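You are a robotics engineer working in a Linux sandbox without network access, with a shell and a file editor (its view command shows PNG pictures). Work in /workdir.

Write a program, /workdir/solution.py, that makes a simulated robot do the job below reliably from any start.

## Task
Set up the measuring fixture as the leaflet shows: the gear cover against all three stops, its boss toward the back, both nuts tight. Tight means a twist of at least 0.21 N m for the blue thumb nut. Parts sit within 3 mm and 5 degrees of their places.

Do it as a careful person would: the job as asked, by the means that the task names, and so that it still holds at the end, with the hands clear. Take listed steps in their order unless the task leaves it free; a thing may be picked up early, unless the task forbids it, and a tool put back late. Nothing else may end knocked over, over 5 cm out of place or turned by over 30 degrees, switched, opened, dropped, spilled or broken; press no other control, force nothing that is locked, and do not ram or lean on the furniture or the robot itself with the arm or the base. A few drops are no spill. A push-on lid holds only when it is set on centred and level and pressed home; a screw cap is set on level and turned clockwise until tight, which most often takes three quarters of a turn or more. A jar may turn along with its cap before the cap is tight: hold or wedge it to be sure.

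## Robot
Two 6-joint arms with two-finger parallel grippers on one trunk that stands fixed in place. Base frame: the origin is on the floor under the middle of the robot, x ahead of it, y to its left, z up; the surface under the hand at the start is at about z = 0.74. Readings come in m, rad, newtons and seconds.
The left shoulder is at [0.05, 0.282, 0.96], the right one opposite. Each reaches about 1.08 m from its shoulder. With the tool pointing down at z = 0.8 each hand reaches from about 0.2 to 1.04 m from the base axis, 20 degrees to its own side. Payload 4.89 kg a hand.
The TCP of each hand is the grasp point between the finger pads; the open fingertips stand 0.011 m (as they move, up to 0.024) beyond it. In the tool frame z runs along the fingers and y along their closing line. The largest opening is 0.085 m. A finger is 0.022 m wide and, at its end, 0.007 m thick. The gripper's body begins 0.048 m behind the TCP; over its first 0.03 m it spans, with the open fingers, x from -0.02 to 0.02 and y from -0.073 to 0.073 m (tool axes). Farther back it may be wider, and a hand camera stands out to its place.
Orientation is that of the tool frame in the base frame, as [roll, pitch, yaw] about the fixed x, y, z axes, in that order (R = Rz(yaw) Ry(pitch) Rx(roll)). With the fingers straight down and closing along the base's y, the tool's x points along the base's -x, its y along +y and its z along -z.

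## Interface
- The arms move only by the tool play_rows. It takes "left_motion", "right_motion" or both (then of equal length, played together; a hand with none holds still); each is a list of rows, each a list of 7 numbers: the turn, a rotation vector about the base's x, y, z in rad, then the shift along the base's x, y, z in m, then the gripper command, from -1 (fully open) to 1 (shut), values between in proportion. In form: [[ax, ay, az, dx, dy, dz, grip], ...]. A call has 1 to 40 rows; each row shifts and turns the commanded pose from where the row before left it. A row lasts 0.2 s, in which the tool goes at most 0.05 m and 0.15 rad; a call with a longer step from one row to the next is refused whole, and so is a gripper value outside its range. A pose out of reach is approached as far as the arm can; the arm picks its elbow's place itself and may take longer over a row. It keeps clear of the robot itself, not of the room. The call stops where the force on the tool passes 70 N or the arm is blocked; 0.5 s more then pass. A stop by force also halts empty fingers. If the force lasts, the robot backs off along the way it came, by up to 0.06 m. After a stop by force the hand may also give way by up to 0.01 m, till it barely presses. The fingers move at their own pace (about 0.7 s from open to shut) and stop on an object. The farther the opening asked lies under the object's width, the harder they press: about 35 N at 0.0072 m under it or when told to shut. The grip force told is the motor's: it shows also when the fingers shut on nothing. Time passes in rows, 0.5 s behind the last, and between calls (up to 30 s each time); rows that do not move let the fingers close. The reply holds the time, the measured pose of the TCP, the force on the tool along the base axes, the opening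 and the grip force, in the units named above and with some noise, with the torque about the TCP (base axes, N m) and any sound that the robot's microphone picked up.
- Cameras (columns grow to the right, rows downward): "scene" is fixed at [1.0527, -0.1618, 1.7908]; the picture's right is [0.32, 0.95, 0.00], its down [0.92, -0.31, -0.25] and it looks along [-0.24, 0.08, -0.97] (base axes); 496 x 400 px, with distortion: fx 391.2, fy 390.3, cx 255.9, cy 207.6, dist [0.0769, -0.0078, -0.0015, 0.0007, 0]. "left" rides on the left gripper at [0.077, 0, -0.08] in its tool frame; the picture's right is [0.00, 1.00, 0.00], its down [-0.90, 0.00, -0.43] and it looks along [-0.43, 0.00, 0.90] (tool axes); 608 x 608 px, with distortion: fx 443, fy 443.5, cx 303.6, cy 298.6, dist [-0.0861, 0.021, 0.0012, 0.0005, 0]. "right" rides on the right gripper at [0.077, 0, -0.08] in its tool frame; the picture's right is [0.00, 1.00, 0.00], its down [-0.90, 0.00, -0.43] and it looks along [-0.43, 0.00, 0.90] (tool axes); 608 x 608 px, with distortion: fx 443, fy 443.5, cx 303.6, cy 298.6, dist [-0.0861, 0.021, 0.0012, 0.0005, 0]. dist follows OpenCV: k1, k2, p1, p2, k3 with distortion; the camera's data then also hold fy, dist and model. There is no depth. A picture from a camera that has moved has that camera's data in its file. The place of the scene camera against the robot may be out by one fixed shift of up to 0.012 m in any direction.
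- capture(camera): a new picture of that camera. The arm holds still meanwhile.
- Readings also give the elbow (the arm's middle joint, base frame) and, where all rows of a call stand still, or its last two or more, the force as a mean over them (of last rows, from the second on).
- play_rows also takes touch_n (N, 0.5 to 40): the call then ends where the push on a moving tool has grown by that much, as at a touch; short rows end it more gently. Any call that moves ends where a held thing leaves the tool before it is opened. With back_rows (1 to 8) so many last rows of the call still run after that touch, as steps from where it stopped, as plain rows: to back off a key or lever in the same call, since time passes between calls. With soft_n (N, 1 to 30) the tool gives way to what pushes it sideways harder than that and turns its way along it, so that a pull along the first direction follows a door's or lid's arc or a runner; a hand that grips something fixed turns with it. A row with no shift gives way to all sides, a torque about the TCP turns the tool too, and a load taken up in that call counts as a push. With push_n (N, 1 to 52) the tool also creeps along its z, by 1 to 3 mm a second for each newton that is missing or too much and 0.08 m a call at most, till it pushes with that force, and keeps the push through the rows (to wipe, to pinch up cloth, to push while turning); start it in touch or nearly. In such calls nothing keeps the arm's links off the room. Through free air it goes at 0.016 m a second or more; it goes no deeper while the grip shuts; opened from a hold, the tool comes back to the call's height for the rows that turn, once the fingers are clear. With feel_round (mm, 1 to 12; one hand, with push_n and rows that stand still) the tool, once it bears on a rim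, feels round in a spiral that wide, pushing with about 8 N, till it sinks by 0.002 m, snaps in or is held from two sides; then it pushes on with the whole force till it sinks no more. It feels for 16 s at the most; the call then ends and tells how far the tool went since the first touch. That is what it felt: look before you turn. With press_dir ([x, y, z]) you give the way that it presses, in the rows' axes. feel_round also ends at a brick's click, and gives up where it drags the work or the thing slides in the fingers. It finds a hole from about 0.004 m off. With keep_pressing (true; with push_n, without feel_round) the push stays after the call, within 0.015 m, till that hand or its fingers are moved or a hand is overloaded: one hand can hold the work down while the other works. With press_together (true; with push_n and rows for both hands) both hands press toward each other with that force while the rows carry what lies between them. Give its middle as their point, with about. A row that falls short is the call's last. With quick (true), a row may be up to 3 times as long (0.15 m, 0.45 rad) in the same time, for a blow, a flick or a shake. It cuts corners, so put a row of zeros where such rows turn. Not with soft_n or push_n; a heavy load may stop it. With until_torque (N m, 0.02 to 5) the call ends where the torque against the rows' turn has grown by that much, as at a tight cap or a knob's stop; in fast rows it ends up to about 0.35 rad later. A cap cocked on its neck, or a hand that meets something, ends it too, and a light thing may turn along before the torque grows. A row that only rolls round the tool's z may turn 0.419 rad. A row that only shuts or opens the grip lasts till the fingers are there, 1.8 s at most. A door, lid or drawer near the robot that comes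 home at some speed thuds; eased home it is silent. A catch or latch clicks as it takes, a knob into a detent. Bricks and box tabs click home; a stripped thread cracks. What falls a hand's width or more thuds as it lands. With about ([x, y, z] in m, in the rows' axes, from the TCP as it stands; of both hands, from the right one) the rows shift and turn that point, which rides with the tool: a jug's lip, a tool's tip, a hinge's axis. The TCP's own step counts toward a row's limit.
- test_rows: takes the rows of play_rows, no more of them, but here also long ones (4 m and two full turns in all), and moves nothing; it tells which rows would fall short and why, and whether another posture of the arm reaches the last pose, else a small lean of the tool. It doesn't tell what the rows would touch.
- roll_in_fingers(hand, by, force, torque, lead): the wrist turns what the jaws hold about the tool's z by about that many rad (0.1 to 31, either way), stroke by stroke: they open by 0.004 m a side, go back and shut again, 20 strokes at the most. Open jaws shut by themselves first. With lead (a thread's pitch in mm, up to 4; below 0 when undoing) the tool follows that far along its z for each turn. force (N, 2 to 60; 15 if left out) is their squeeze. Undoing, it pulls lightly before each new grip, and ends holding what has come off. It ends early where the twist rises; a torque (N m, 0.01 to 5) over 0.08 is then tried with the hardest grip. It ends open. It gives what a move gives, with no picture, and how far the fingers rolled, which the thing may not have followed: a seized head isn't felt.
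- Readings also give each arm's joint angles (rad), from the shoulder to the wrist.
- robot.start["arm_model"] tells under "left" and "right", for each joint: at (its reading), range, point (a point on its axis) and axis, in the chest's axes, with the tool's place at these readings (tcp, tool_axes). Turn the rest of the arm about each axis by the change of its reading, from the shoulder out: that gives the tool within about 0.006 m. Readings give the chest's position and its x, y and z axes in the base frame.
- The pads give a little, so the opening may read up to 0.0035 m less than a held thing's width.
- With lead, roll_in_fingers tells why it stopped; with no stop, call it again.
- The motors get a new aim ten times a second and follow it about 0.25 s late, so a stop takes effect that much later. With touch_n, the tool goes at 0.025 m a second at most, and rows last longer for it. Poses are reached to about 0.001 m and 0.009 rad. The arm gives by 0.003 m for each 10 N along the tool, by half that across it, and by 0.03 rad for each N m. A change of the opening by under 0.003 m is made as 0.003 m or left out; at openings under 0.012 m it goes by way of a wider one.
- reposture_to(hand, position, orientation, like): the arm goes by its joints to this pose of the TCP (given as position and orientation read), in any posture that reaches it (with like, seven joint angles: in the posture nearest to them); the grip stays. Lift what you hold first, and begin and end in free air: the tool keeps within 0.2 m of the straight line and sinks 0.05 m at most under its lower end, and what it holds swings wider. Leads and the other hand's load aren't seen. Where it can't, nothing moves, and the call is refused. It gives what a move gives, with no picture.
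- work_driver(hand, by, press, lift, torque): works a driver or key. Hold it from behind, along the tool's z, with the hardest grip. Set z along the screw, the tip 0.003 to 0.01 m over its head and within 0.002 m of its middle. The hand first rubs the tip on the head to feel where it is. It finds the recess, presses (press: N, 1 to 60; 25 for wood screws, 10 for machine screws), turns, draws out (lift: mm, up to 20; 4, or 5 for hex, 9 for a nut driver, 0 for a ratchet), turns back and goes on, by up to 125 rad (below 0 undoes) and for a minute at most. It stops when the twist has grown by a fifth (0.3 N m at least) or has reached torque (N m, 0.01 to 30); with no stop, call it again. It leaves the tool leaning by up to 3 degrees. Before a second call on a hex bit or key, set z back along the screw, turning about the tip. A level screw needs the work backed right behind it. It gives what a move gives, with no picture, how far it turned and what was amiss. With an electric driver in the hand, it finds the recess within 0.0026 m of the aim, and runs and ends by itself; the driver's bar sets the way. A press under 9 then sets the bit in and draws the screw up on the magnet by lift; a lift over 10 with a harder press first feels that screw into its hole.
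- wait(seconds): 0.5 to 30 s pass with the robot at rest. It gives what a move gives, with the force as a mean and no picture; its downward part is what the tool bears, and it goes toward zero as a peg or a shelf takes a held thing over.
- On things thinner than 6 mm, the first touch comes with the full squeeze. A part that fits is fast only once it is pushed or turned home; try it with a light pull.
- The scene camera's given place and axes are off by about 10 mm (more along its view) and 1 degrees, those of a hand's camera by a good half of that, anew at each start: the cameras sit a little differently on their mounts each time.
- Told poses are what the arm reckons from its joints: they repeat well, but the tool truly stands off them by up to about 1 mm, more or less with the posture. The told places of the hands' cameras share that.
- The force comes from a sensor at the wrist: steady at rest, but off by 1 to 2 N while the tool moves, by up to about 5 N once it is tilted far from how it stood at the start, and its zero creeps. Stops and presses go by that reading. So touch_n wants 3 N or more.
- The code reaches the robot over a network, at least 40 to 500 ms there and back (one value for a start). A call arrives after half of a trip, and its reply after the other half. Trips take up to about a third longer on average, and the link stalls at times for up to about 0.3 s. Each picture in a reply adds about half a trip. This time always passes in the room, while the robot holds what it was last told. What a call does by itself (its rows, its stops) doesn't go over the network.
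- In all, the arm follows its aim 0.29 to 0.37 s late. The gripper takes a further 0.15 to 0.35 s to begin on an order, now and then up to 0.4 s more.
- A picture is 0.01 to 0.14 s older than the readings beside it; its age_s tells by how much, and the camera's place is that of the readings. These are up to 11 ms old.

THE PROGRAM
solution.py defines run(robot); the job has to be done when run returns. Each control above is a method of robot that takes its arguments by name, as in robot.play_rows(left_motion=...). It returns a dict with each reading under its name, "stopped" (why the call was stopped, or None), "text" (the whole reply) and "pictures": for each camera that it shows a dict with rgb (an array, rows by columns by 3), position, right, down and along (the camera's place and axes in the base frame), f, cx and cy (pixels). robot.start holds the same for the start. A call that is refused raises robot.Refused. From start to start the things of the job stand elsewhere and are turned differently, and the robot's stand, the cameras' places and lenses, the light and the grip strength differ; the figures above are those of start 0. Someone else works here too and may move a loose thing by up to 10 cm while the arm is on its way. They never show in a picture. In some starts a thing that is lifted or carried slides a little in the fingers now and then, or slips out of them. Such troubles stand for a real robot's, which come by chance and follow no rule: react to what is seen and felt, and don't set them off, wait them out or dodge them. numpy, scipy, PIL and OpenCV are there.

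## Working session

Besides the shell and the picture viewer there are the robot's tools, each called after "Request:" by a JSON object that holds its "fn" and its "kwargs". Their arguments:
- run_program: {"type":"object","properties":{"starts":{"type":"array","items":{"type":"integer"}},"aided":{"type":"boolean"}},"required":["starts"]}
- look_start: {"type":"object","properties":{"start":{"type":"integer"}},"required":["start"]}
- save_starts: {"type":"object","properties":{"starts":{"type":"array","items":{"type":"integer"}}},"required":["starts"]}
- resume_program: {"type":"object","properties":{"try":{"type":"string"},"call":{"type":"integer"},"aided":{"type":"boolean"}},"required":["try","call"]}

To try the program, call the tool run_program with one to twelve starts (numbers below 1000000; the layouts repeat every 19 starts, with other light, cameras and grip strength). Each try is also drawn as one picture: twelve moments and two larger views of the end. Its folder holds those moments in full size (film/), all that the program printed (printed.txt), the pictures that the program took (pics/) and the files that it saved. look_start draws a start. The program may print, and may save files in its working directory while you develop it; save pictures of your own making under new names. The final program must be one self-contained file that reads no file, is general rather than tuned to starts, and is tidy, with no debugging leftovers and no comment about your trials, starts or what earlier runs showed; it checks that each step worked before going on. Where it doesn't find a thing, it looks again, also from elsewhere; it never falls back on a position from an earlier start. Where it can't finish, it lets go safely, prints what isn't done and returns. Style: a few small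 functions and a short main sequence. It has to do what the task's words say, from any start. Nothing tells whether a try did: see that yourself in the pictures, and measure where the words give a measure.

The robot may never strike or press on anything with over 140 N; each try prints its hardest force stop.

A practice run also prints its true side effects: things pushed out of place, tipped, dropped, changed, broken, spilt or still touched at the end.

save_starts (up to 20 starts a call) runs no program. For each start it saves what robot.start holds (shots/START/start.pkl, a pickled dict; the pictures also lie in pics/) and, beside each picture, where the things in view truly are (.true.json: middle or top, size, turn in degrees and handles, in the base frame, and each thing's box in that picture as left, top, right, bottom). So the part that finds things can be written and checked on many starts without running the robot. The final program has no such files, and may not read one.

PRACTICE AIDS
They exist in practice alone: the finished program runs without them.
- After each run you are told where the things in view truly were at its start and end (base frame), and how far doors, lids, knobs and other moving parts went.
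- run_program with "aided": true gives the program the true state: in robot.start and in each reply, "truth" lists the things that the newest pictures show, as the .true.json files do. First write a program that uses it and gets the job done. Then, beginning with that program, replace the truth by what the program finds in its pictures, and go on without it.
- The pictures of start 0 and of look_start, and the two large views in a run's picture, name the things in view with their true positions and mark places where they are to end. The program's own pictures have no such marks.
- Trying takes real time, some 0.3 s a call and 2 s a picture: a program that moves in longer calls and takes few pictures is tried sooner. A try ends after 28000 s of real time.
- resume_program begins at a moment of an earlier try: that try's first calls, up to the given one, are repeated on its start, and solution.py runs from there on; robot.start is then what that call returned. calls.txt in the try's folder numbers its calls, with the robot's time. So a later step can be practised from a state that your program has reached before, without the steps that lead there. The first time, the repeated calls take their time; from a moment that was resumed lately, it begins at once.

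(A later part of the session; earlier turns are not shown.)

View /workdir/dev/c.png

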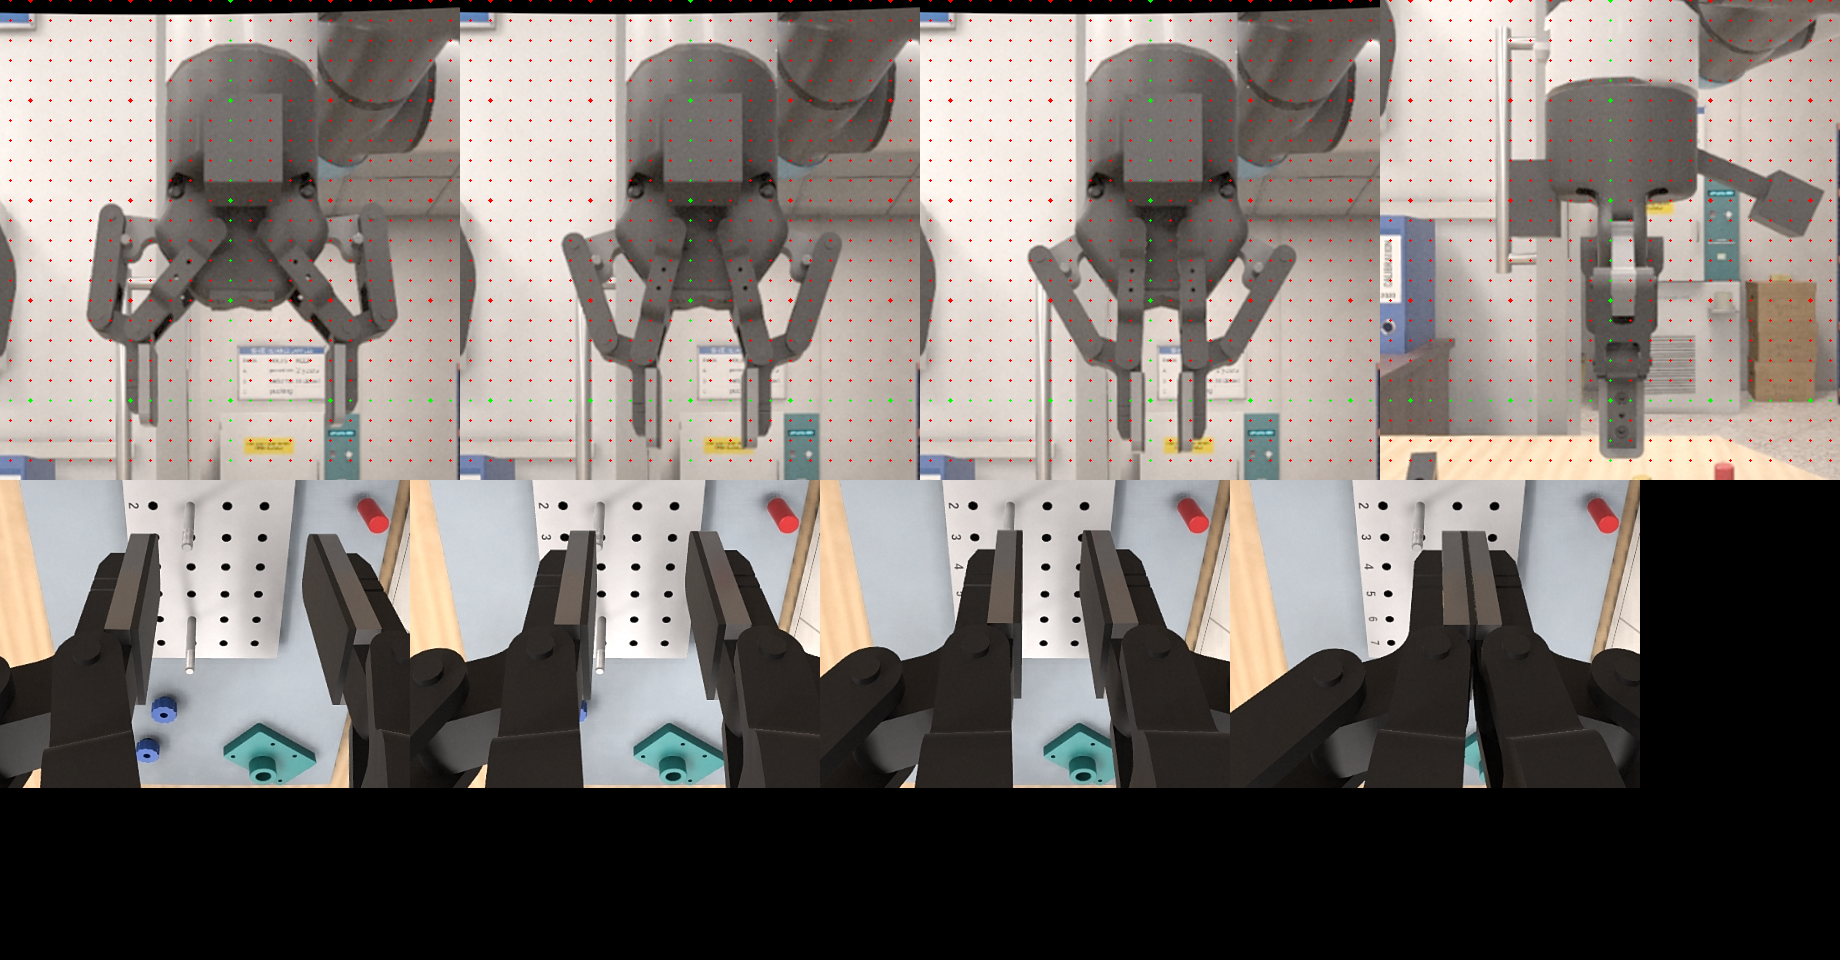

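```bash
cd /workdir; cat > dev/base.py <<'E'
import numpy as np, pickle, cv2
from scipy.spatial.transform import Rotation as Rot
np.set_printoptions(precision=4, suppress=True, linewidth=200)
DOWN = np.diag([-1.0, 1.0, -1.0])
def rz(a): return Rot.from_rotvec([0,0,a]).as_matrix()
def ry(a): return Rot.from_rotvec([0,a,0]).as_matrix()
def rx(a): return Rot.from_rotvec([a,0,0]).as_matrix()
class Bot:
    def __init__(s, robot):
        s.r=robot; s.last=dict(robot.start); s.grip={h:(-1.0 if s.last[h+'_gripper_force']<5 else 1.0) for h in('left','right')}; s.log=[]
        s.cmd={h:s.pose(h) for h in ('left','right')}
    def pose(s,h):
        return np.array(s.last[h+'_position']), Rot.from_euler('xyz',s.last[h+'_orientation']).as_matrix()
    def take(s,rep):
        s.last.update(rep); return rep
    def rows(s,h,p,R,step=0.05,turn=0.15):
        p0,R0=s.cmd[h]
        w=Rot.from_matrix(R@R0.T).as_rotvec(); d=np.asarray(p)-p0
        n=max(1,int(np.ceil(max(np.linalg.norm(d)/(step*0.98),np.linalg.norm(w)/(turn*0.98)))))
        return [list(w/n)+list(d/n)+[s.grip[h]]]*n
    def move(s,h,p,R=None,step=0.05,turn=0.15,**kw):
        if R is None: R=s.cmd[h][1]
        rows=s.rows(h,p,R,step,turn); s.cmd[h]=(np.array(p),R)
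        for i in range(0,len(rows),40):
            rep=s.take(s.r.play_rows(**{h+'_motion':rows[i:i+40]},**kw))
            if rep['stopped']: print('stopped',rep['stopped']); break
        q,Q=s.pose(h)
        if rep['stopped'] or 'push_n' in kw or 'soft_n' in kw: s.cmd[h]=(q,Q)
        print(h,'move',np.array(p),'err',np.round((q-p)*1000,1),np.round(Rot.from_matrix(Q@R.T).as_rotvec(),3),'t',rep['clock'],'F',rep[h+'_force'],rep[h+'_torque'],s.extra(rep))
        return rep
    def extra(s,rep):
        return {k:v for k,v in rep.items() if not k.startswith(('left_','right_','chest','text','clock','pictures','truth','stopped','right joints','left joints'))}
    def by(s,h,d,**kw): return s.move(h,s.cmd[h][0]+d,**kw)
    def setgrip(s,h,w):
        s.grip[h]=float(np.clip(1-2*w/0.085,-1,1))
        rep=s.take(s.r.play_rows(**{h+'_motion':[[0,0,0,0,0,0,s.grip[h]]]}))
        print('grip',w,rep[h+'_grip_width'],rep[h+'_gripper_force'],rep['clock'],rep[h+'_force'],rep[h+'_position'])
        return rep
    def snap(s,c,tag=''):
        rep=s.take(s.r.capture(camera=c)); s.log.append((tag,c,dict(s.last))); return rep
    def save(s):
        pickle.dump(s.log,open('log.pkl','wb'))
E
cat dev/base.py > solution.py; cat >> solution.py <<'E'
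def hole(n): return np.array([0.785+0.045-0.03*'ABCD'.index(n[0]),0.01+0.03*(int(n[1])-4),0.764])
def run(robot):
    b=Bot(robot)
    b.move('left',[0.70,0.45,1.08],DOWN)
    h='right'
    b.move(h,[0.70,-0.3,1.0],DOWN)
    b.setgrip(h,0.016)
    b.move(h,[0.85,-0.35,0.775],DOWN); b.by(h,[0,0,-0.02],step=0.002,touch_n=4); print(b.take(robot.wait(seconds=1))['right_position'],b.last['right_force']); b.by(h,[0,0,0.06])
    jobs=[((0.761,-0.361,0.74),.018,'B3',0,0),((0.608,-0.198,0.74),.018,'B5',-1.2,0.001),((0.65,-0.281,0.748),.018,'C4',0,0.002),
          ((0.739,-0.285,0.748),.03,'C2',0,0.0005),((0.698,-0.331,0.748),.03,'D3',0,0),((0.655,-0.048,0.748),.03,'D5',2.0,0)]
    for p,H,n,yaw,off in jobs:
        print('PEG',n)
        R=rz(yaw)@DOWN; gz=0.024+H-0.013
        if n=='D5': R=ry(0.3)@R
        up=-R[:,2]
        g=np.array(p)+[0,0,0.012+H-0.006]+up*0.017
        b.setgrip(h,0.032)
        b.move(h,[g[0]+0.03,g[1],0.9],R); b.move(h,g+up*0.03,R); b.move(h,g,R,step=0.01)
        b.setgrip(h,0); b.by(h,[0,0,0.1],step=0.03)
        Rp=rz(1.2-yaw)@R if n!='D5' else rz(-0.6)@R
        t=hole(n)+[0,0,H-0.006]-Rp[:,2]*0.017+[off,0,0]
        b.move(h,[t[0],t[1],0.9],Rp); b.move(h,t+[0,0,0.016],Rp,step=0.03); b.snap(h,'hover')
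        r=b.move(h,t+[0,0,-0.003],Rp,step=0.002,touch_n=6)
        if b.pose(h)[0][2]>t[2]+0.004:
            b.by(h,[0,0,0],push_n=10,feel_round=4)
        b.by(h,[0,0,0],push_n=20)
        b.snap(h,'in')
        b.setgrip(h,0.026); b.by(h,-Rp[:,2]*0.03,step=0.01); b.by(h,[0,0,0.08])
    b.snap(h,'pegs')
    b.save()
E
```

```text
(no output)
```

Request:
{"fn": "run_program", "kwargs": {"starts": [0], "aided": true}}

```text
start 0: the program ran to its end; ended at 167 s after 100 calls; force stops 0; side effects: none; picture: runs/005_start0/film.png
truly, at the start (base frame, m): short rest peg middle [0.761, -0.361, 0.755], turned 142.0 degrees; short rest peg middle [0.608, -0.198, 0.755], turned 67.0 degrees; short rest peg middle [0.65, -0.281, 0.763], turned -46.0 degrees; tall stop peg middle [0.739, -0.285, 0.769], turned -171.0 degrees; tall stop peg middle [0.698, -0.331, 0.769], turned -122.0 degrees; tall stop peg middle [0.655, -0.048, 0.769], turned -164.0 degrees; gear cover middle [0.71, 0.295, 0.762], turned -40.0 degrees; strap clamp middle [0.945, -0.362, 0.752], turned 100.0 degrees; strap clamp middle [0.907, -0.206, 0.756], turned -100.0 degrees; blue thumb nut middle [0.832, 0.206, 0.756], turned -167.0 degrees; blue thumb nut middle [0.855, 0.28, 0.756], turned 90.0 degrees; fixture leaflet middle [0.515, 0.08, 0.873], turned 90.0 degrees; grid plate middle [0.785, 0.01, 0.786], turned 90.0 degrees; fixture kit board middle [0.785, 0.01, 0.759], turned 90.0 degrees
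truly, at the end (base frame, m): short rest peg middle [0.8, -0.02, 0.767], turned -150.0 degrees; short rest peg middle [0.8, 0.04, 0.767], turned -155.0 degrees; short rest peg middle [0.77, 0.01, 0.767], turned 22.0 degrees; tall stop peg middle [0.77, -0.05, 0.773], turned -102.0 degrees; tall stop peg middle [0.74, -0.02, 0.773], turned -53.0 degrees; tall stop peg middle [0.752, 0.033, 0.772], turned -103.0 degrees; gear cover middle [0.71, 0.295, 0.762], turned -40.0 degrees; strap clamp middle [0.945, -0.362, 0.752], turned 100.0 degrees; strap clamp middle [0.907, -0.206, 0.756], turned -100.0 degrees; blue thumb nut middle [0.832, 0.206, 0.756], turned -167.0 degrees; blue thumb nut middle [0.855, 0.28, 0.756], turned 90.0 degrees; grid plate middle [0.785, 0.01, 0.786], turned 90.0 degrees; fixture kit board middle [0.785, 0.01, 0.759], turned 90.0 degrees; fixture leaflet middle [0.515, 0.08, 0.873], turned 90.0 degrees
he commanded pose now lies on the row's line, as far along as the tool got
right move [ 0.74  -0.02   0.802] err [ 0.4  0.5 -2.8] [-0.003  0.005 -0.001] t 123.8 F [0.1, 0.1, 0.2] [-0.02, 0.01, 0.01] {}
right move [ 0.7404 -0.0195  0.7992] err [0.1 0.  0. ] [-0.001 -0.002  0.   ] t 124.7 F [-2.9, -1.7, 12.0] [-0.03, 0.13, -0.01] {}
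grip 0.026 0.0257 0.0 126.7 [-0.1, 0.1, 0.0] [0.7405, -0.0196, 0.7992]
right move [ 0.7405 -0.0195  0.8292] err [ 0.  -0.1 -5.5] [0. 0. 0.] t 128.2 F [0.3, 0.0, -0.3] [-0.02, 0.07, -0.03] {}
right move [ 0.7405 -0.0195  0.9092] err [-0.2 -0.2 -6.4] [0. 0. 0.] t 129.4 F [0.1, 0.2, -0.2] [-0.06, 0.02, -0.02] {}
PEG D5
grip 0.032 0.0317 0.1 130.9 [0.2, 0.2, -0.2] [0.7403, -0.0196, 0.9031]
right move [ 0.69  -0.048  0.9  ] err [ 0.1 -0.4 -5.9] [0.005 0.003 0.005] t 133.0 F [0.3, -0.1, -0.9] [0.0, 0.09, 0.0] {}
right move [ 0.6689 -0.048   0.8289] err [-0.5 -0.4 -5.4] [0.005 0.002 0.003] t 134.2 F [0.3, 0.2, -0.6] [-0.04, 0.06, 0.02] {}
right move [ 0.66   -0.048   0.8002] err [ 0.1 -0.6 -5.4] [0.005 0.002 0.003] t 135.7 F [0.0, 0.0, -0.7] [-0.02, 0.03, 0.01] {}
grip 0 0.0158 34.7 137.3 [-0.5, -0.2, 0.2] [0.66, -0.0487, 0.795]
right move [ 0.66   -0.048   0.9002] err [ 0.2 -0.7 -5.6] [0.005 0.002 0.003] t 138.8 F [0.3, -0.4, -1.2] [0.03, 0.08, -0.03] {}
right move [0.7441 0.0372 0.9   ] err [-0.1 -0.3 -5.6] [ 0.008 -0.     0.005] t 140.5 F [0.0, -0.8, -0.9] [0.09, 0.02, -0.04] {}
right move [0.7441 0.0372 0.8202] err [ 0.3 -0.2 -5.9] [ 0.008 -0.001  0.005] t 141.9 F [0.5, -0.7, -0.4] [0.07, 0.07, 0.01] {}
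stopped stopped in row 5 (right hand): the force on the tool changed by as much as was asked; the commanded pose now lies on the row's line, as far along as the tool got
right move [0.7441 0.0372 0.8012] err [ 0.2 -0.4  9.8] [ 0.008 -0.001  0.005] t 143.7 F [0.4, -0.5, 0.4] [0.04, 0.07, 0.0] {}
right move [0.7443 0.0368 0.811 ] err [-3.1  1.2 -0.5] [-0.005  0.002  0.   ] t 161.1 F [-0.8, -2.5, 6.6] [0.03, 0.22, 0.02] {'the right tool went since the first touch': [-0.0028, 0.0011, -0.0004]}
right move [0.7412 0.038  0.8105] err [-0.2  0.2  0.1] [-0.001 -0.005 -0.001] t 162.0 F [1.2, -3.6, 14.7] [-0.05, 0.13, 0.02] {}
grip 0.026 0.0257 0.0 163.7 [0.5, -0.8, -0.1] [0.7409, 0.0381, 0.8104]
right move [0.7483 0.0332 0.8393] err [-1.5  2.  -7.4] [0.002 0.002 0.   ] t 165.3 F [0.3, -0.6, -1.0] [0.09, 0.06, -0.03] {}
right move [0.7483 0.0332 0.9193] err [-1.2  1.5 -7.5] [0.002 0.002 0.   ] t 166.4 F [0.1, -0.5, -0.8] [0.08, 0.03, -0.04] {}
```

```bash
cd /workdir; grep -v "F \[-\?0\.., -\?0\.., -\?0\..\] .* {}$" runs/005*/printed.txt | cut -c1-330
```

```text
grip 0.016 0.0155 0.0 5.8 [-0.6, -0.2, 0.0] [0.6999, -0.2999, 1.0]
stopped stopped in row 4 (right hand): the force on the tool changed by as much as was asked; the commanded pose now lies on the row's line, as far along as the tool got
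[0.85, -0.3498, 0.772] [0.1, -0.2, 0.1]
PEG B3
grip 0.032 0.0317 0.1 13.6 [0.3, 0.1, -1.0] [0.8498, -0.3498, 0.8322]
grip 0 0.0158 34.6 18.9 [0.2, -0.1, 0.1] [0.7607, -0.3614, 0.7811]
stopped stopped in row 10 (right hand): the force on the tool changed by as much as was asked; the commanded pose now lies on the row's line, as far along as the tool got
right move [ 0.8001 -0.0201  0.7932] err [-0.1  0.  -0.1] [-0.001 -0.003  0.   ] t 30.4 F [-3.0, -1.5, 11.3] [-0.02, 0.06, 0.01] {}
grip 0.026 0.0264 0.1 32.4 [0.3, -0.3, 0.3] [0.8, -0.0201, 0.793]
PEG B5
grip 0.032 0.0323 0.1 36.2 [-0.1, 0.0, -0.3] [0.7999, -0.0201, 0.8972]
grip 0 0.0155 34.9 44.6 [0.1, -0.1, 0.4] [0.6085, -0.1981, 0.7745]
right move [ 0.608 -0.198  0.881] err [ 0.6 -0.1 -6.1] [-0.002 -0.004 -0.007] t 46.1 F [-0.2, 0.0, -1.1] [0.0, 0.0, -0.01] {}
stopped stopped in row 6 (right hand): the force on the tool changed by as much as was asked; the commanded pose now lies on the row's line, as far along as the tool got
right move [0.801 0.04  0.79 ] err [ 0.3 -0.5  6.7] [ 0.008  0.001 -0.002] t 53.8 F [-1.8, 0.4, 0.4] [0.01, 0.08, 0.0] {}
right move [0.8013 0.0395 0.7967] err [-1.   0.7 -6.4] [-0.003  0.004  0.   ] t 54.7 F [-5.3, 0.5, 0.9] [0.01, 0.11, 0.01] {}
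grip 0.026 0.0264 0.1 56.7 [0.0, -0.1, 0.1] [0.8003, 0.04, 0.7901]
PEG C4
grip 0.032 0.0317 0.1 60.5 [0.0, 0.0, -0.5] [0.8024, 0.0396, 0.9009]
grip 0 0.0158 34.5 67.1 [-0.1, -0.2, 0.6] [0.6515, -0.2815, 0.7895]
stopped stopped in row 6 (right hand): the force on the tool changed by as much as was asked; the commanded pose now lies on the row's line, as far along as the tool got
stopped stopped in row 1 (right hand): it sank and bears again, or is held from two sides; the commanded pose is now the measured one
right move [0.7735 0.0094 0.8054] err [ -2.8   1.6 -12.3] [0.007 0.002 0.   ] t 79.6 F [-0.3, 0.5, 0.9] [-0.02, -0.03, 0.02] {'the right tool went since the first touch': [-0.0029, 0.0017, -0.0122]}
right move [0.7707 0.011  0.7931] err [0.1 0.  0. ] [-0.002  0.001  0.   ] t 80.5 F [-2.6, -1.2, 11.7] [-0.07, 0.11, 0.01] {}
grip 0.026 0.0257 0.1 82.6 [-0.3, -0.2, -0.1] [0.7707, 0.011, 0.7931]
PEG C2
grip 0.032 0.0317 0.2 86.7 [0.2, -0.2, -0.6] [0.7708, 0.0112, 0.8971]
grip 0 0.0155 34.4 93.2 [-0.1, 0.0, 0.2] [0.7389, -0.2852, 0.7949]
stopped stopped in row 10 (right hand): the force on the tool changed by as much as was asked; the commanded pose now lies on the row's line, as far along as the tool got
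right move [ 0.7705 -0.05    0.802 ] err [-0.4 -0.5  0.8] [ 0.003  0.    -0.001] t 101.4 F [-0.2, -0.4, 1.2] [0.02, -0.02, 0.01] {}
right move [ 0.7701 -0.0505  0.8028] err [ 0.   0.1 -0.1] [-0.001 -0.002 -0.001] t 102.3 F [-3.1, -1.9, 11.8] [0.04, 0.01, 0.0] {}
grip 0.026 0.0248 0.0 104.2 [-5.7, 0.5, 0.6] [0.7681, -0.0499, 0.8025]
PEG D3
grip 0.032 0.0317 0.0 108.3 [0.0, 0.0, -0.4] [0.7706, -0.0505, 0.9069]
grip 0 0.0158 35.1 115.1 [0.0, 0.2, 0.5] [0.6987, -0.3312, 0.7953]
stopped stopped in row 10 (right hand): the force on the tool changed by as much as was asked; the commanded pose now lies on the row's line, as far along as the tool got
right move [ 0.7404 -0.0195  0.7992] err [0.1 0.  0. ] [-0.001 -0.002  0.   ] t 124.7 F [-2.9, -1.7, 12.0] [-0.03, 0.13, -0.01] {}
grip 0.026 0.0257 0.0 126.7 [-0.1, 0.1, 0.0] [0.7405, -0.0196, 0.7992]
PEG D5
grip 0.032 0.0317 0.1 130.9 [0.2, 0.2, -0.2] [0.7403, -0.0196, 0.9031]
grip 0 0.0158 34.7 137.3 [-0.5, -0.2, 0.2] [0.66, -0.0487, 0.795]
right move [ 0.66   -0.048   0.9002] err [ 0.2 -0.7 -5.6] [0.005 0.002 0.003] t 138.8 F [0.3, -0.4, -1.2] [0.03, 0.08, -0.03] {}
stopped stopped in row 5 (right hand): the force on the tool changed by as much as was asked; the commanded pose now lies on the row's line, as far along as the tool got
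right move [0.7443 0.0368 0.811 ] err [-3.1  1.2 -0.5] [-0.005  0.002  0.   ] t 161.1 F [-0.8, -2.5, 6.6] [0.03, 0.22, 0.02] {'the right tool went since the first touch': [-0.0028, 0.0011, -0.0004]}
right move [0.7412 0.038  0.8105] err [-0.2  0.2  0.1] [-0.001 -0.005 -0.001] t 162.0 F [1.2, -3.6, 14.7] [-0.05, 0.13, 0.02] {}
grip 0.026 0.0257 0.0 163.7 [0.5, -0.8, -0.1] [0.7409, 0.0381, 0.8104]
right move [0.7483 0.0332 0.8393] err [-1.5  2.  -7.4] [0.002 0.002 0.   ] t 165.3 F [0.3, -0.6, -1.0] [0.09, 0.06, -0.03] {}
```

```bash
cd /workdir; grep -n " 129\.\| 130\." runs/005*/calls.txt; cat dev/base.py > solution.py; cat >> solution.py <<'E'
def hole(n): return np.array([0.785+0.045-0.03*'ABCD'.index(n[0]),0.01+0.03*(int(n[1])-4),0.764])
def run(robot):
    b=Bot(robot)
    def sync(h): b.cmd[h]=b.pose(h)
    h='right'
    R=rz(1.57)@ry(0)@DOWN; R=ry(0.3)@rz(0)@DOWN; R=rz(1.57)@DOWN; H=0.03
    g=np.array([0.655,-0.048,0.748+0.012+H-0.006+0.017])
    b.setgrip(h,0.03)
    b.move(h,[g[0]+0.03,g[1],0.9],R); b.move(h,g+[0,0,.03],R); b.move(h,g,R,step=0.01)
    b.setgrip(h,0); b.by(h,[0,0,0.1],step=0.03)
    t=hole('D5')+[0,0,H+0.011]
    b.move(h,[t[0],t[1],0.9],R); b.move(h,t+[0,0,0.016],R,step=0.03)
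    b.move(h,t+[0,0,-0.003],R,step=0.002,touch_n=6)
    if b.pose(h)[0][2]>t[2]+0.004: b.by(h,[0,0,0],push_n=10,feel_round=4)
    b.setgrip(h,0.026); b.by(h,[0,0,0.1]); b.move(h,[0.8,-0.3,0.95],DOWN); sync(h)
    print('COVER'); h='left'
    c=np.array([.710,.295,.748])+rz(np.radians(-40))@[.004,.012,0]
    R=rz(np.radians(-65))@DOWN
    b.setgrip(h,0.05)
    b.move(h,[0.80,0.3,1.05],DOWN); b.move(h,c+[0,0,.1],R); b.move(h,c+[0,0,.015+.023],R,step=0.02); b.setgrip(h,0); b.by(h,[0,0,.1],step=.03); b.snap(h,'cover')
    Rp=rz(np.radians(130))@R; t=np.array([.785-.017,.01,.764+.018+.038])
    b.move(h,t+[.003,.002,.07],Rp); b.snap(h,'cover'); b.move(h,t+[.003,.002,.02],Rp,step=.02); b.snap(h,'cover')
    b.move(h,t+[.003,.002,-.003],Rp,step=.003,touch_n=4)
    for k in range(4): b.by(h,[-.0015,0,0])
    b.by(h,[.001,0,0])
    for k in range(4): b.by(h,[0,-.0012,0])
    b.by(h,[0,0.001,0])
    b.setgrip(h,0.045); b.by(h,[0,0,.08],step=.02); b.snap(h,'cover'); b.move(h,[0.82,0.3,0.95],DOWN); sync(h)
    print('CLAMP'); h='right'
    for c,yaw,tilt,n,side in [((.9068,-.2058,.7559),-100,28.1,'B2',90),((.945,-.362,.752),100,21,'B6',-90)]:
        O=rz(np.radians(yaw))@ry(np.radians(tilt))
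        G=ry(np.radians(-tilt/2))@DOWN if n=='B2' else ry(np.radians(-tilt/2))@DOWN
        if n=='B6': G=G@rz(np.pi)
        if n=='B2': G=G@rz(np.pi)
        m=np.array([-.02,0,.013])-G[:,2]*.016
        b.setgrip(h,0.04)
        g=c+O@m; R=O@G
        b.move(h,[g[0]-.03,g[1],.88],R); b.move(h,g-R[:,2]*.04,R); b.snap(h,'clamp'); b.move(h,g,R,step=.01); b.setgrip(h,0); b.by(h,[-.02,0,.1],step=.03)
        O=rz(np.radians(side)); t=hole(n)+O@(m+[-.002,0,.02]); Rp=O@G
        b.move(h,[.85,-.15,.9],DOWN)
        b.move(h,t+[0,0,.07],Rp); b.move(h,t+[0,0,.036],Rp,step=.02); b.snap(h,'clamp')
        b.move(h,t+[0,0,-.003],Rp,step=.004,touch_n=5)
        if b.pose(h)[0][2]>t[2]+0.01:
            b.by(h,[0,0,0],push_n=8,feel_round=4,press_dir=[0,0,-1]); b.by(h,[0,0,-.03],step=.004,touch_n=5)
        b.setgrip(h,0.034); b.by(h,[0,0,.07],step=.02); b.snap(h,'clamp'); sync(h); b.move(h,[.85,-.15,.9],DOWN)
    b.move(h,[0.75,-0.35,0.95],DOWN)
    b.save()
E
```

```text
83:83 129.4 s play_rows
84:84 130.9 s play_rows
```

Request:
{"fn": "resume_program", "kwargs": {"try": "005_start0", "call": 83, "aided": true}}

```text
start 0: the program ran to its end; ended at 250 s after 73 calls; force stops 0; side effects: none; picture: runs/006_start0/film.png
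truly, at the start (base frame, m): short rest peg middle [0.761, -0.361, 0.755], turned 142.0 degrees; short rest peg middle [0.608, -0.198, 0.755], turned 67.0 degrees; short rest peg middle [0.65, -0.281, 0.763], turned -46.0 degrees; tall stop peg middle [0.739, -0.285, 0.769], turned -171.0 degrees; tall stop peg middle [0.698, -0.331, 0.769], turned -122.0 degrees; tall stop peg middle [0.655, -0.048, 0.769], turned -164.0 degrees; gear cover middle [0.71, 0.295, 0.762], turned -40.0 degrees; strap clamp middle [0.945, -0.362, 0.752], turned 100.0 degrees; strap clamp middle [0.907, -0.206, 0.756], turned -100.0 degrees; blue thumb nut middle [0.832, 0.206, 0.756], turned -167.0 degrees; blue thumb nut middle [0.855, 0.28, 0.756], turned 90.0 degrees; fixture leaflet middle [0.515, 0.08, 0.873], turned 90.0 degrees; grid plate middle [0.785, 0.01, 0.786], turned 90.0 degrees; fixture kit board middle [0.785, 0.01, 0.759], turned 90.0 degrees
truly, at the end (base frame, m): tall stop peg middle [0.77, -0.05, 0.773], turned -102.0 degrees; tall stop peg middle [0.739, -0.02, 0.773], turned -52.0 degrees; tall stop peg middle [0.74, 0.04, 0.773], turned -171.0 degrees; gear cover middle [0.779, 0.007, 0.796], turned 90.0 degrees; strap clamp middle [0.799, 0.011, 0.806], turned -104.0 degrees; strap clamp middle [0.8, -0.051, 0.784], turned 90.0 degrees; blue thumb nut middle [0.832, 0.206, 0.756], turned -167.0 degrees; blue thumb nut middle [0.855, 0.28, 0.756], turned 90.0 degrees; grid plate middle [0.785, 0.01, 0.786], turned 90.0 degrees; fixture kit board middle [0.785, 0.01, 0.759], turned 90.0 degrees; fixture leaflet middle [0.515, 0.08, 0.873], turned 90.0 degrees
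 F [-0.3, 0.0, -0.2] [-0.03, -0.02, 0.01] {}
grip 0.04 0.0409 0.0 213.2 [-0.4, 0.1, -0.3] [0.849, -0.15, 0.9003]
right move [ 0.9169 -0.3729  0.88  ] err [-0.5 -0.1  0.1] [ 0.006 -0.003  0.002] t 216.0 F [-0.6, 0.6, 0.1] [-0.11, -0.04, 0.02] {}
right move [ 0.9457 -0.3657  0.8264] err [-0.5 -0.1  0.7] [ 0.003 -0.001  0.004] t 217.1 F [-0.4, 1.0, 0.1] [-0.14, -0.06, 0.03] {}
right move [ 0.9469 -0.3729  0.787 ] err [ 0.2 -0.1  0.2] [ 0.004 -0.003  0.004] t 219.0 F [-0.4, 1.0, -0.1] [-0.16, -0.02, 0.04] {}
grip 0 0.0221 34.9 220.4 [-0.8, 0.6, 0.8] [0.947, -0.3731, 0.7872]
right move [ 0.9269 -0.3729  0.887 ] err [-0.6 -0.1  0.1] [ 0.003 -0.001  0.004] t 221.9 F [-0.5, 0.2, -2.6] [-0.06, -0.06, 0.01] {}
right move [ 0.85 -0.15  0.9 ] err [-0.1 -0.1  0. ] [0.001 0.002 0.004] t 224.7 F [-0.2, -0.1, -2.2] [0.01, -0.04, 0.01] {}
right move [0.8    0.0949 0.8827] err [  8.4 -44.4   3. ] [ 0.025 -0.031 -0.282] t 227.4 F [-0.2, 0.3, -2.0] [-0.04, -0.02, 0.0] {'right hand out of reach, approached as far as the arm can': 'row 10 (row 10: joint 3 at its end (1 is at the shoulder); short by 0.023 m and 0.14 rad)'}
right move [0.8    0.0949 0.8487] err [  8.4 -44.6   3.9] [ 0.026 -0.029 -0.284] t 228.6 F [-0.3, 0.5, -1.9] [-0.04, -0.05, 0.02] {}
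stopped stopped in row 4 (right hand): the force on the tool changed by as much as was asked; the commanded pose now lies on the row's line, as far along as the tool got
right move [0.8    0.0949 0.8097] err [  8.5 -45.1  33.9] [ 0.024 -0.029 -0.284] t 230.2 F [-0.4, 0.4, -1.6] [-0.06, -0.01, 0.03] {}
right move [0.8085 0.0498 0.8436] err [-2.3 -9.8 -0.2] [ 0.003 -0.005  0.05 ] t 239.9 F [1.7, 0.6, 5.2] [-0.02, -0.07, 0.01] {'the right tool went since the first touch': [-0.0024, -0.0099, 0.0]}
stopped stopped in row 3 (right hand): the force on the tool changed by as much as was asked; the commanded pose now lies on the row's line, as far along as the tool got
right move [0.8062 0.04   0.8134] err [-0.1 -0.2 30.1] [ 0.004  0.001 -0.   ] t 241.1 F [0.2, 0.8, 0.6] [-0.07, -0.1, 0.02] {}
grip 0.034 0.0337 0.1 242.5 [-0.1, 0.8, -0.5] [0.8054, 0.0391, 0.8433]
right move [0.8061 0.0398 0.9135] err [-1.5 -0.7 -0.1] [-0.005  0.008  0.001] t 244.0 F [-0.4, 0.6, -0.9] [-0.12, -0.04, 0.0] {}
right move [ 0.85 -0.15  0.9 ] err [-0.4  0.5  0.3] [-0.002 -0.003 -0.001] t 246.9 F [-0.3, 0.2, 0.2] [-0.06, -0.02, 0.01] {}
right move [ 0.75 -0.35  0.95] err [-0.3  1.   0.5] [-0.004 -0.003  0.002] t 249.5 F [-0.1, 0.1, -0.2] [-0.02, -0.01, 0.01] {}
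```

```bash
cd /workdir; ls runs; cut -c1-200 runs/006*/printed.txt | sed 's/stopped stopped in//; s/the commanded pose now.*//' | sed -n '/COVER/,$p' | tr -s ' '
```

```text
002_start3
003_start0
004_start0
005_start0
006_start0
COVER
grip 0.05 0.0505 0.0 152.0 [0.4, -0.6, 0.0] [0.6998, 0.4507, 1.0799]
left move [0.8 0.3 1.05] err [-1.1 1.8 0.7] [-0. 0. -0.] t 154.4 F [0.5, -0.2, -0.1] [0.04, 0.06, -0.01] {}
left move [0.7208 0.3016 0.848 ] err [-0.7 0.5 -0.1] [ 0.004 -0.002 0.002] t 157.6 F [0.6, -0.7, -0.3] [0.12, 0.09, -0.01] {}
left move [0.7208 0.3016 0.786 ] err [-0.3 0.5 -0.2] [ 0.004 -0.002 0.002] t 159.2 F [-0.2, -0.1, 0.1] [0.03, -0.03, 0.02] {}
grip 0 0.0317 34.8 160.7 [-1.3, -0.2, 1.0] [0.7198, 0.302, 0.7859]
left move [0.7208 0.3016 0.886 ] err [-0.6 0.5 0. ] [ 0.003 -0. 0.002] t 162.2 F [-0.1, 0.1, -2.5] [0.02, -0.04, -0.03] {}
left move [0.771 0.012 0.89 ] err [-1.2 0.7 0.5] [0.002 0.001 0. ] t 166.4 F [0.0, 0.5, -2.2] [-0.08, 0.04, 0.0] {}
left move [0.771 0.012 0.84 ] err [-1. 1. 0.5] [ 0.002 0.001 -0.002] t 167.9 F [0.7, -0.1, -1.9] [0.0, 0.14, 0.01] {}
 row 8 (left hand): the force on the tool changed by as much as was asked; 
left move [0.771 0.012 0.817] err [-0.7 0.7 2.8] [ 0.002 0.001 -0.002] t 170.7 F [0.1, -0.3, -1.7] [0.05, 0.05, 0.03] {}
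left move [0.7688 0.0127 0.8198] err [-0.2 0.2 0.2] [0. 0. 0.] t 171.6 F [0.3, 0.0, -1.7] [0.0, 0.08, 0.03] {}
left move [0.7673 0.0127 0.8198] err [ 0.3 -0.1 0.1] [-0.001 -0.002 0.002] t 172.6 F [1.5, 0.3, -1.1] [-0.06, 0.08, 0.01] {}
left move [0.7658 0.0127 0.8198] err [0.7 0.2 0.9] [-0. -0.006 0.002] t 173.5 F [3.5, 0.1, -0.7] [0.08, -0.02, 0.03] {}
left move [0.7643 0.0127 0.8198] err [1.6 0. 1. ] [ 0.001 -0.007 0.002] t 174.4 F [4.9, -0.3, -1.0] [0.06, -0.07, 0.05] {}
left move [0.7653 0.0127 0.8198] err [0.7 0.2 1. ] [-0. -0.006 0.002] t 175.4 F [3.9, -0.7, -1.3] [0.06, -0.01, 0.07] {}
left move [0.7653 0.0115 0.8198] err [0.7 0.7 1. ] [ 0.001 -0.006 -0. ] t 176.3 F [4.5, 0.6, -1.2] [0.08, -0.05, 0.01] {}
left move [0.7653 0.0103 0.8198] err [1.2 0.4 0.6] [ 0.002 -0.005 -0. ] t 177.3 F [4.0, 0.1, -1.2] [0.06, 0.04, 0.01] {}
left move [0.7653 0.0091 0.8198] err [0.8 1.2 0.6] [ 0.001 -0.006 -0. ] t 178.2 F [4.5, 1.1, -1.4] [0.03, 0.02, -0.02] {}
left move [0.7653 0.0079 0.8198] err [0.7 1.3 0.5] [ 0.002 -0.007 -0. ] t 179.1 F [4.5, 0.8, -1.2] [0.07, -0.02, 0.0] {}
left move [0.7653 0.0089 0.8198] err [0.8 0.1 0.5] [ 0.001 -0.006 -0. ] t 180.1 F [4.1, 0.1, -1.4] [0.07, -0.02, 0.0] {}
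grip 0.045 0.0452 0.3 181.4 [0.3, -0.2, -0.1] [0.7652, 0.0086, 0.82]
left move [0.7653 0.0089 0.8998] err [-0.3 -0.1 -0.5] [0.004 0.002 0. ] t 183.2 F [0.2, 0.1, -0.6] [-0.01, 0.04, 0.0] {}
left move [0.82 0.3 0.95] err [-0.9 0.3 0.3] [-0.005 -0. 0.004] t 185.7 F [-0.2, -0.5, 0.3] [0.1, -0.03, 0.01] {}
CLAMP
grip 0.04 0.0403 0.2 187.2 [-0.1, 0.2, 0.2] [0.7998, -0.3, 0.9492]
right move [ 0.8781 -0.1983 0.88 ] err [-0.5 0.1 -0.4] [ 0.002 -0.002 0.005] t 190.0 F [0.4, -0.8, 0.7] [0.09, 0.06, 0.03] {}
right move [ 0.9064 -0.2078 0.8311] err [-0.5 -0.2 0.8] [ 0.004 -0.002 0.002] t 191.1 F [0.3, -0.7, 0.7] [0.07, 0.05, 0.02] {}
right move [ 0.9081 -0.1983 0.7923] err [-0.5 -0.2 0.5] [ 0.002 -0.004 0. ] t 193.0 F [0.2, -0.3, 0.5] [0.03, 0.04, 0.03] {}
grip 0 0.0221 34.7 194.4 [1.3, -0.2, 0.4] [0.9076, -0.1986, 0.7929]
right move [ 0.8881 -0.1983 0.8923] err [-1. 0.1 0.5] [ 0.002 -0.002 0.002] t 195.9 F [0.5, -0.5, -2.3] [0.09, 0.08, 0.02] {}
right move [ 0.85 -0.15 0.9 ] err [-0.4 0.3 0.5] [-0.002 -0. 0.008] t 198.7 F [0.1, 0.0, -2.1] [-0.01, 0.02, 0.0] {}
right move [ 0.8 -0.0759 0.8825] err [-0.2 -0.7 0.6] [-0.002 0.002 0.008] t 201.6 F [0.8, -0.8, -1.4] [0.08, 0.11, 0.04] {}
right move [ 0.8 -0.0759 0.8485] err [-0.2 -0.5 0.2] [-0.003 0.002 -0.001] t 202.8 F [0.3, -0.7, -1.5] [0.03, 0.06, 0.02] {}
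 row 10 (right hand): the force on the tool changed by as much as was asked; 
right move [ 0.8 -0.0759 0.8095] err [ 0.1 -0.5 3.4] [-0.003 0.002 -0.001] t 205.9 F [0.2, -0.4, -1.7] [0.02, 0.03, 0.02] {}
grip 0.034 0.0337 0.0 207.2 [0.5, -0.3, 0.3] [0.8001, -0.0763, 0.813]
right move [ 0.8001 -0.0764 0.8829] err [-0.1 0.1 0. ] [0. 0. 0.] t 208.8 F [0.5, -0.5, -0.2] [0.08, 0.07, -0.01] {}
right move [ 0.85 -0.15 0.9 ] err [-1.1 0. 0.3] [-0.002 0.002 0.005] t 211.9 F [-0.3, 0.0, -0.2] [-0.03, -0.02, 0.01] {}
grip 0.04 0.0409 0.0 213.2 [-0.4, 0.1, -0.3] [0.849, -0.15, 0.9003]
right move [ 0.9169 -0.3729 0.88 ] err [-0.5 -0.1 0.1] [ 0.006 -0.003 0.002] t 216.0 F [-0.6, 0.6, 0.1] [-0.11, -0.04, 0.02] {}
right move [ 0.9457 -0.3657 0.8264] err [-0.5 -0.1 0.7] [ 0.003 -0.001 0.004] t 217.1 F [-0.4, 1.0, 0.1] [-0.14, -0.06, 0.03] {}
right move [ 0.9469 -0.3729 0.787 ] err [ 0.2 -0.1 0.2] [ 0.004 -0.003 0.004] t 219.0 F [-0.4, 1.0, -0.1] [-0.16, -0.02, 0.04] {}
grip 0 0.0221 34.9 220.4 [-0.8, 0.6, 0.8] [0.947, -0.3731, 0.7872]
right move [ 0.9269 -0.3729 0.887 ] err [-0.6 -0.1 0.1] [ 0.003 -0.001 0.004] t 221.9 F [-0.5, 0.2, -2.6] [-0.06, -0.06, 0.01] {}
right move [ 0.85 -0.15 0.9 ] err [-0.1 -0.1 0. ] [0.001 0.002 0.004] t 224.7 F [-0.2, -0.1, -2.2] [0.01, -0.04, 0.01] {}
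right move [0.8 0.0949 0.8827] err [ 8.4 -44.4 3. ] [ 0.025 -0.031 -0.282] t 227.4 F [-0.2, 0.3, -2.0] [-0.04, -0.02, 0.0] {'right hand out of reach, approached as far as the arm can': 'row 10 (
right move [0.8 0.0949 0.8487] err [ 8.4 -44.6 3.9] [ 0.026 -0.029 -0.284] t 228.6 F [-0.3, 0.5, -1.9] [-0.04, -0.05, 0.02] {}
 row 4 (right hand): the force on the tool changed by as much as was asked; 
right move [0.8 0.0949 0.8097] err [ 8.5 -45.1 33.9] [ 0.024 -0.029 -0.284] t 230.2 F [-0.4, 0.4, -1.6] [-0.06, -0.01, 0.03] {}
right move [0.8085 0.0498 0.8436] err [-2.3 -9.8 -0.2] [ 0.003 -0.005 0.05 ] t 239.9 F [1.7, 0.6, 5.2] [-0.02, -0.07, 0.01] {'the right tool went since the first touch': [-0.0024, -0.0099, 0.0]}
 row 3 (right hand): the force on the tool changed by as much as was asked; 
right move [0.8062 0.04 0.8134] err [-0.1 -0.2 30.1] [ 0.004 0.001 -0. ] t 241.1 F [0.2, 0.8, 0.6] [-0.07, -0.1, 0.02] {}
grip 0.034 0.0337 0.1 242.5 [-0.1, 0.8, -0.5] [0.8054, 0.0391, 0.8433]
right move [0.8061 0.0398 0.9135] err [-1.5 -0.7 -0.1] [-0.005 0.008 0.001] t 244.0 F [-0.4, 0.6, -0.9] [-0.12, -0.04, 0.0] {}
right move [ 0.85 -0.15 0.9 ] err [-0.4 0.5 0.3] [-0.002 -0.003 -0.001] t 246.9 F [-0.3, 0.2, 0.2] [-0.06, -0.02, 0.01] {}
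right move [ 0.75 -0.35 0.95] err [-0.3 1. 0.5] [-0.004 -0.003 0.002] t 249.5 F [-0.1, 0.1, -0.2] [-0.02, -0.01, 0.01] {}
```

```bash
cd /workdir; grep -n " 211\.\| 213\." runs/006*/calls.txt; cat dev/base.py > solution.py; cat >> solution.py <<'E'
def hole(n): return np.array([0.785+0.045-0.03*'ABCD'.index(n[0]),0.01+0.03*(int(n[1])-4),0.764])
def run(robot):
    b=Bot(robot)
    b.move('right',[0.75,-0.38,0.95],DOWN)
    h='left'
    b.setgrip(h,0.044)
    c=np.array([.855,.28,.748]); R=rz(-.5)@DOWN
    b.move(h,c+[0,0,.08],R); b.move(h,c+[0,0,.005+.0235],R,step=0.02); b.setgrip(h,0); b.by(h,[0,0,.12],step=.03)
    t=hole('B2')+[0,0,.06+.0285]
    b.move(h,t+[0,0,.04],R); b.move(h,t+[0,0,.006],R,step=.02); b.snap(h,'nut')
    b.move(h,t+[0,0,-.015],R,step=.002,touch_n=4); b.snap(h,'nut')
    for k in range(7):
        rep=b.take(robot.roll_in_fingers(hand=h,by=6.28 if k<3 else 12.5,force=15,torque=0.3,lead=2.0))
        print(rep['clock'],rep['stopped'],rep[h+'_position'],rep[h+'_orientation'],rep[h+'_grip_width'],rep[h+'_force'],rep[h+'_torque'],b.extra(rep))
        b.snap(h,'nut')
        if 'twist' in str(rep['text']) and k>1 and rep[h+'_position'][2]<0.836: break
    print(rep['text'])
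    b.cmd[h]=b.pose(h); b.grip[h]=0; b.by(h,[0,0,.06]); b.snap(h,'nut')
    b.save()
E
```

```text
137:137 211.9 s play_rows
138:138 213.2 s play_rows
```

Request:
{"fn": "resume_program", "kwargs": {"try": "006_start0", "call": 137, "aided": true}}

```text
start 0: the program ran to its end; ended at 416 s after 23 calls; force stops 0; side effects: none; picture: runs/007_start0/film.png
truly, at the start (base frame, m): short rest peg middle [0.761, -0.361, 0.755], turned 142.0 degrees; short rest peg middle [0.608, -0.198, 0.755], turned 67.0 degrees; short rest peg middle [0.65, -0.281, 0.763], turned -46.0 degrees; tall stop peg middle [0.739, -0.285, 0.769], turned -171.0 degrees; tall stop peg middle [0.698, -0.331, 0.769], turned -122.0 degrees; tall stop peg middle [0.655, -0.048, 0.769], turned -164.0 degrees; gear cover middle [0.71, 0.295, 0.762], turned -40.0 degrees; strap clamp middle [0.945, -0.362, 0.752], turned 100.0 degrees; strap clamp middle [0.907, -0.206, 0.756], turned -100.0 degrees; blue thumb nut middle [0.832, 0.206, 0.756], turned -167.0 degrees; blue thumb nut middle [0.855, 0.28, 0.756], turned 90.0 degrees; fixture leaflet middle [0.515, 0.08, 0.873], turned 90.0 degrees; grid plate middle [0.785, 0.01, 0.786], turned 90.0 degrees; fixture kit board middle [0.785, 0.01, 0.759], turned 90.0 degrees
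truly, at the end (base frame, m): tall stop peg middle [0.77, -0.05, 0.773], turned -102.0 degrees; tall stop peg middle [0.739, -0.02, 0.773], turned -53.0 degrees; tall stop peg middle [0.74, 0.04, 0.773], turned -171.0 degrees; gear cover middle [0.779, 0.007, 0.796], turned 90.0 degrees; strap clamp middle [0.945, -0.362, 0.752], turned 100.0 degrees; strap clamp middle [0.8, -0.052, 0.784], turned 90.0 degrees; blue thumb nut middle [0.832, 0.206, 0.756], turned -167.0 degrees; blue thumb nut middle [0.8, -0.05, 0.812], turned 59.0 degrees; grid plate middle [0.785, 0.01, 0.786], turned 90.0 degrees; fixture kit board middle [0.785, 0.01, 0.759], turned 90.0 degrees; fixture leaflet middle [0.515, 0.08, 0.873], turned 90.0 degrees
rip 0 0.0281 34.5 220.6 [-0.4, 0.0, 0.6] [0.8546, 0.28, 0.7763]
left move [0.855  0.28   0.8965] err [-0.5 -0.1 -0.7] [ 0.003 -0.002 -0.003] t 222.3 F [-0.1, -0.4, -0.5] [0.07, -0.01, 0.01] {}
left move [ 0.8    -0.05    0.8925] err [-0.7  1.4 -0.4] [-0.    -0.002 -0.003] t 225.3 F [0.3, -0.1, 0.4] [0.02, 0.07, 0.01] {}
left move [ 0.8    -0.05    0.8585] err [-0.7  0.6 -0.5] [-0.    -0.002 -0.003] t 227.3 F [0.0, -0.3, 0.3] [0.06, 0.01, 0.02] {}
stopped stopped in row 11 (left hand): the force on the tool changed by as much as was asked; the commanded pose now lies on the row's line, as far along as the tool got
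left move [ 0.8    -0.05    0.8375] err [-0.5  0.1  2.5] [-0.    -0.002 -0.003] t 230.4 F [0.3, -0.3, 0.4] [0.04, -0.03, 0.02] {}
260.4 None [0.8003, -0.0502, 0.8391] [3.138, 0.005, 2.646] 0.0416 [-0.2, 0.0, 0.1] [0.01, -0.02, 0.0] {'fingers rolled': 6.283, 'strokes': 4}
290.5 None [0.8001, -0.0501, 0.838] [3.136, 0.007, 2.648] 0.0419 [0.1, -0.3, 0.7] [0.06, 0.02, 0.02] {'fingers rolled': 6.283, 'strokes': 4}
321.2 None [0.8, -0.0503, 0.8367] [3.129, 0.009, 2.66] 0.0419 [0.0, -0.5, 0.4] [0.07, 0.0, 0.03] {'fingers rolled': 6.283, 'strokes': 4}
375.8 None [0.7999, -0.0504, 0.8348] [3.124, 0.01, 2.723] 0.0419 [-0.2, -0.7, 0.3] [0.09, -0.03, 0.01] {'fingers rolled': 12.497, 'strokes': 6}
414.0 the twist at the wrist rose to the torque asked for [0.7999, -0.05, 0.8339] [3.129, 0.009, 2.859] 0.0422 [-0.3, -0.3, 0.0] [0.05, -0.05, 0.0] {'fingers rolled': 6.597, 'strokes': 5}
clock: 414.0
left_position: [0.7999, -0.05, 0.8339]
left_orientation: [3.129, 0.009, 2.859]
left_force: [-0.3, -0.3, 0.0]
left_mean force: [-0.21, -0.49, 0.14]
left_torque: [0.05, -0.05, 0.0]
left_grip_width: 0.0422
left_gripper_force: 0.1
left_joint angles: [0.417, 1.108, 0.0, 0.654, 1.77, 1.585, 0.133]
left_elbow: [0.4051, 0.26, 1.15]
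right_position: [0.7509, -0.3789, 0.9502]
right_orientation: [3.139, -0.004, 3.14]
right_force: [0.0, -0.3, 0.0]
right_mean force: [0.13, -0.17, -0.03]
right_torque: [0.04, 0.01, 0.02]
right_grip_width: 0.0851
right_gripper_force: 0.1
right_joint angles: [-0.136, 0.522, 0.0, 1.401, 1.92, 1.569, -0.134]
right_elbow: [0.271, -0.442, 1.3279]
chest position: [-0.0001, 0.0001, 0.9599]
chest axes: [[1.0, 0.0, 0.0], [0.0, 1.0, 0.0], [0.0, 0.0, 1.0]]
fingers rolled: 6.597
strokes: 5
stopped: the twist at the wrist rose to the torque asked for
left move [ 0.7999 -0.05    0.8939] err [-0.1 -0.1 -0.1] [0. 0. 0.] t 415.3 F [0.0, -0.4, -0.1] [0.07, 0.02, 0.0] {}
```

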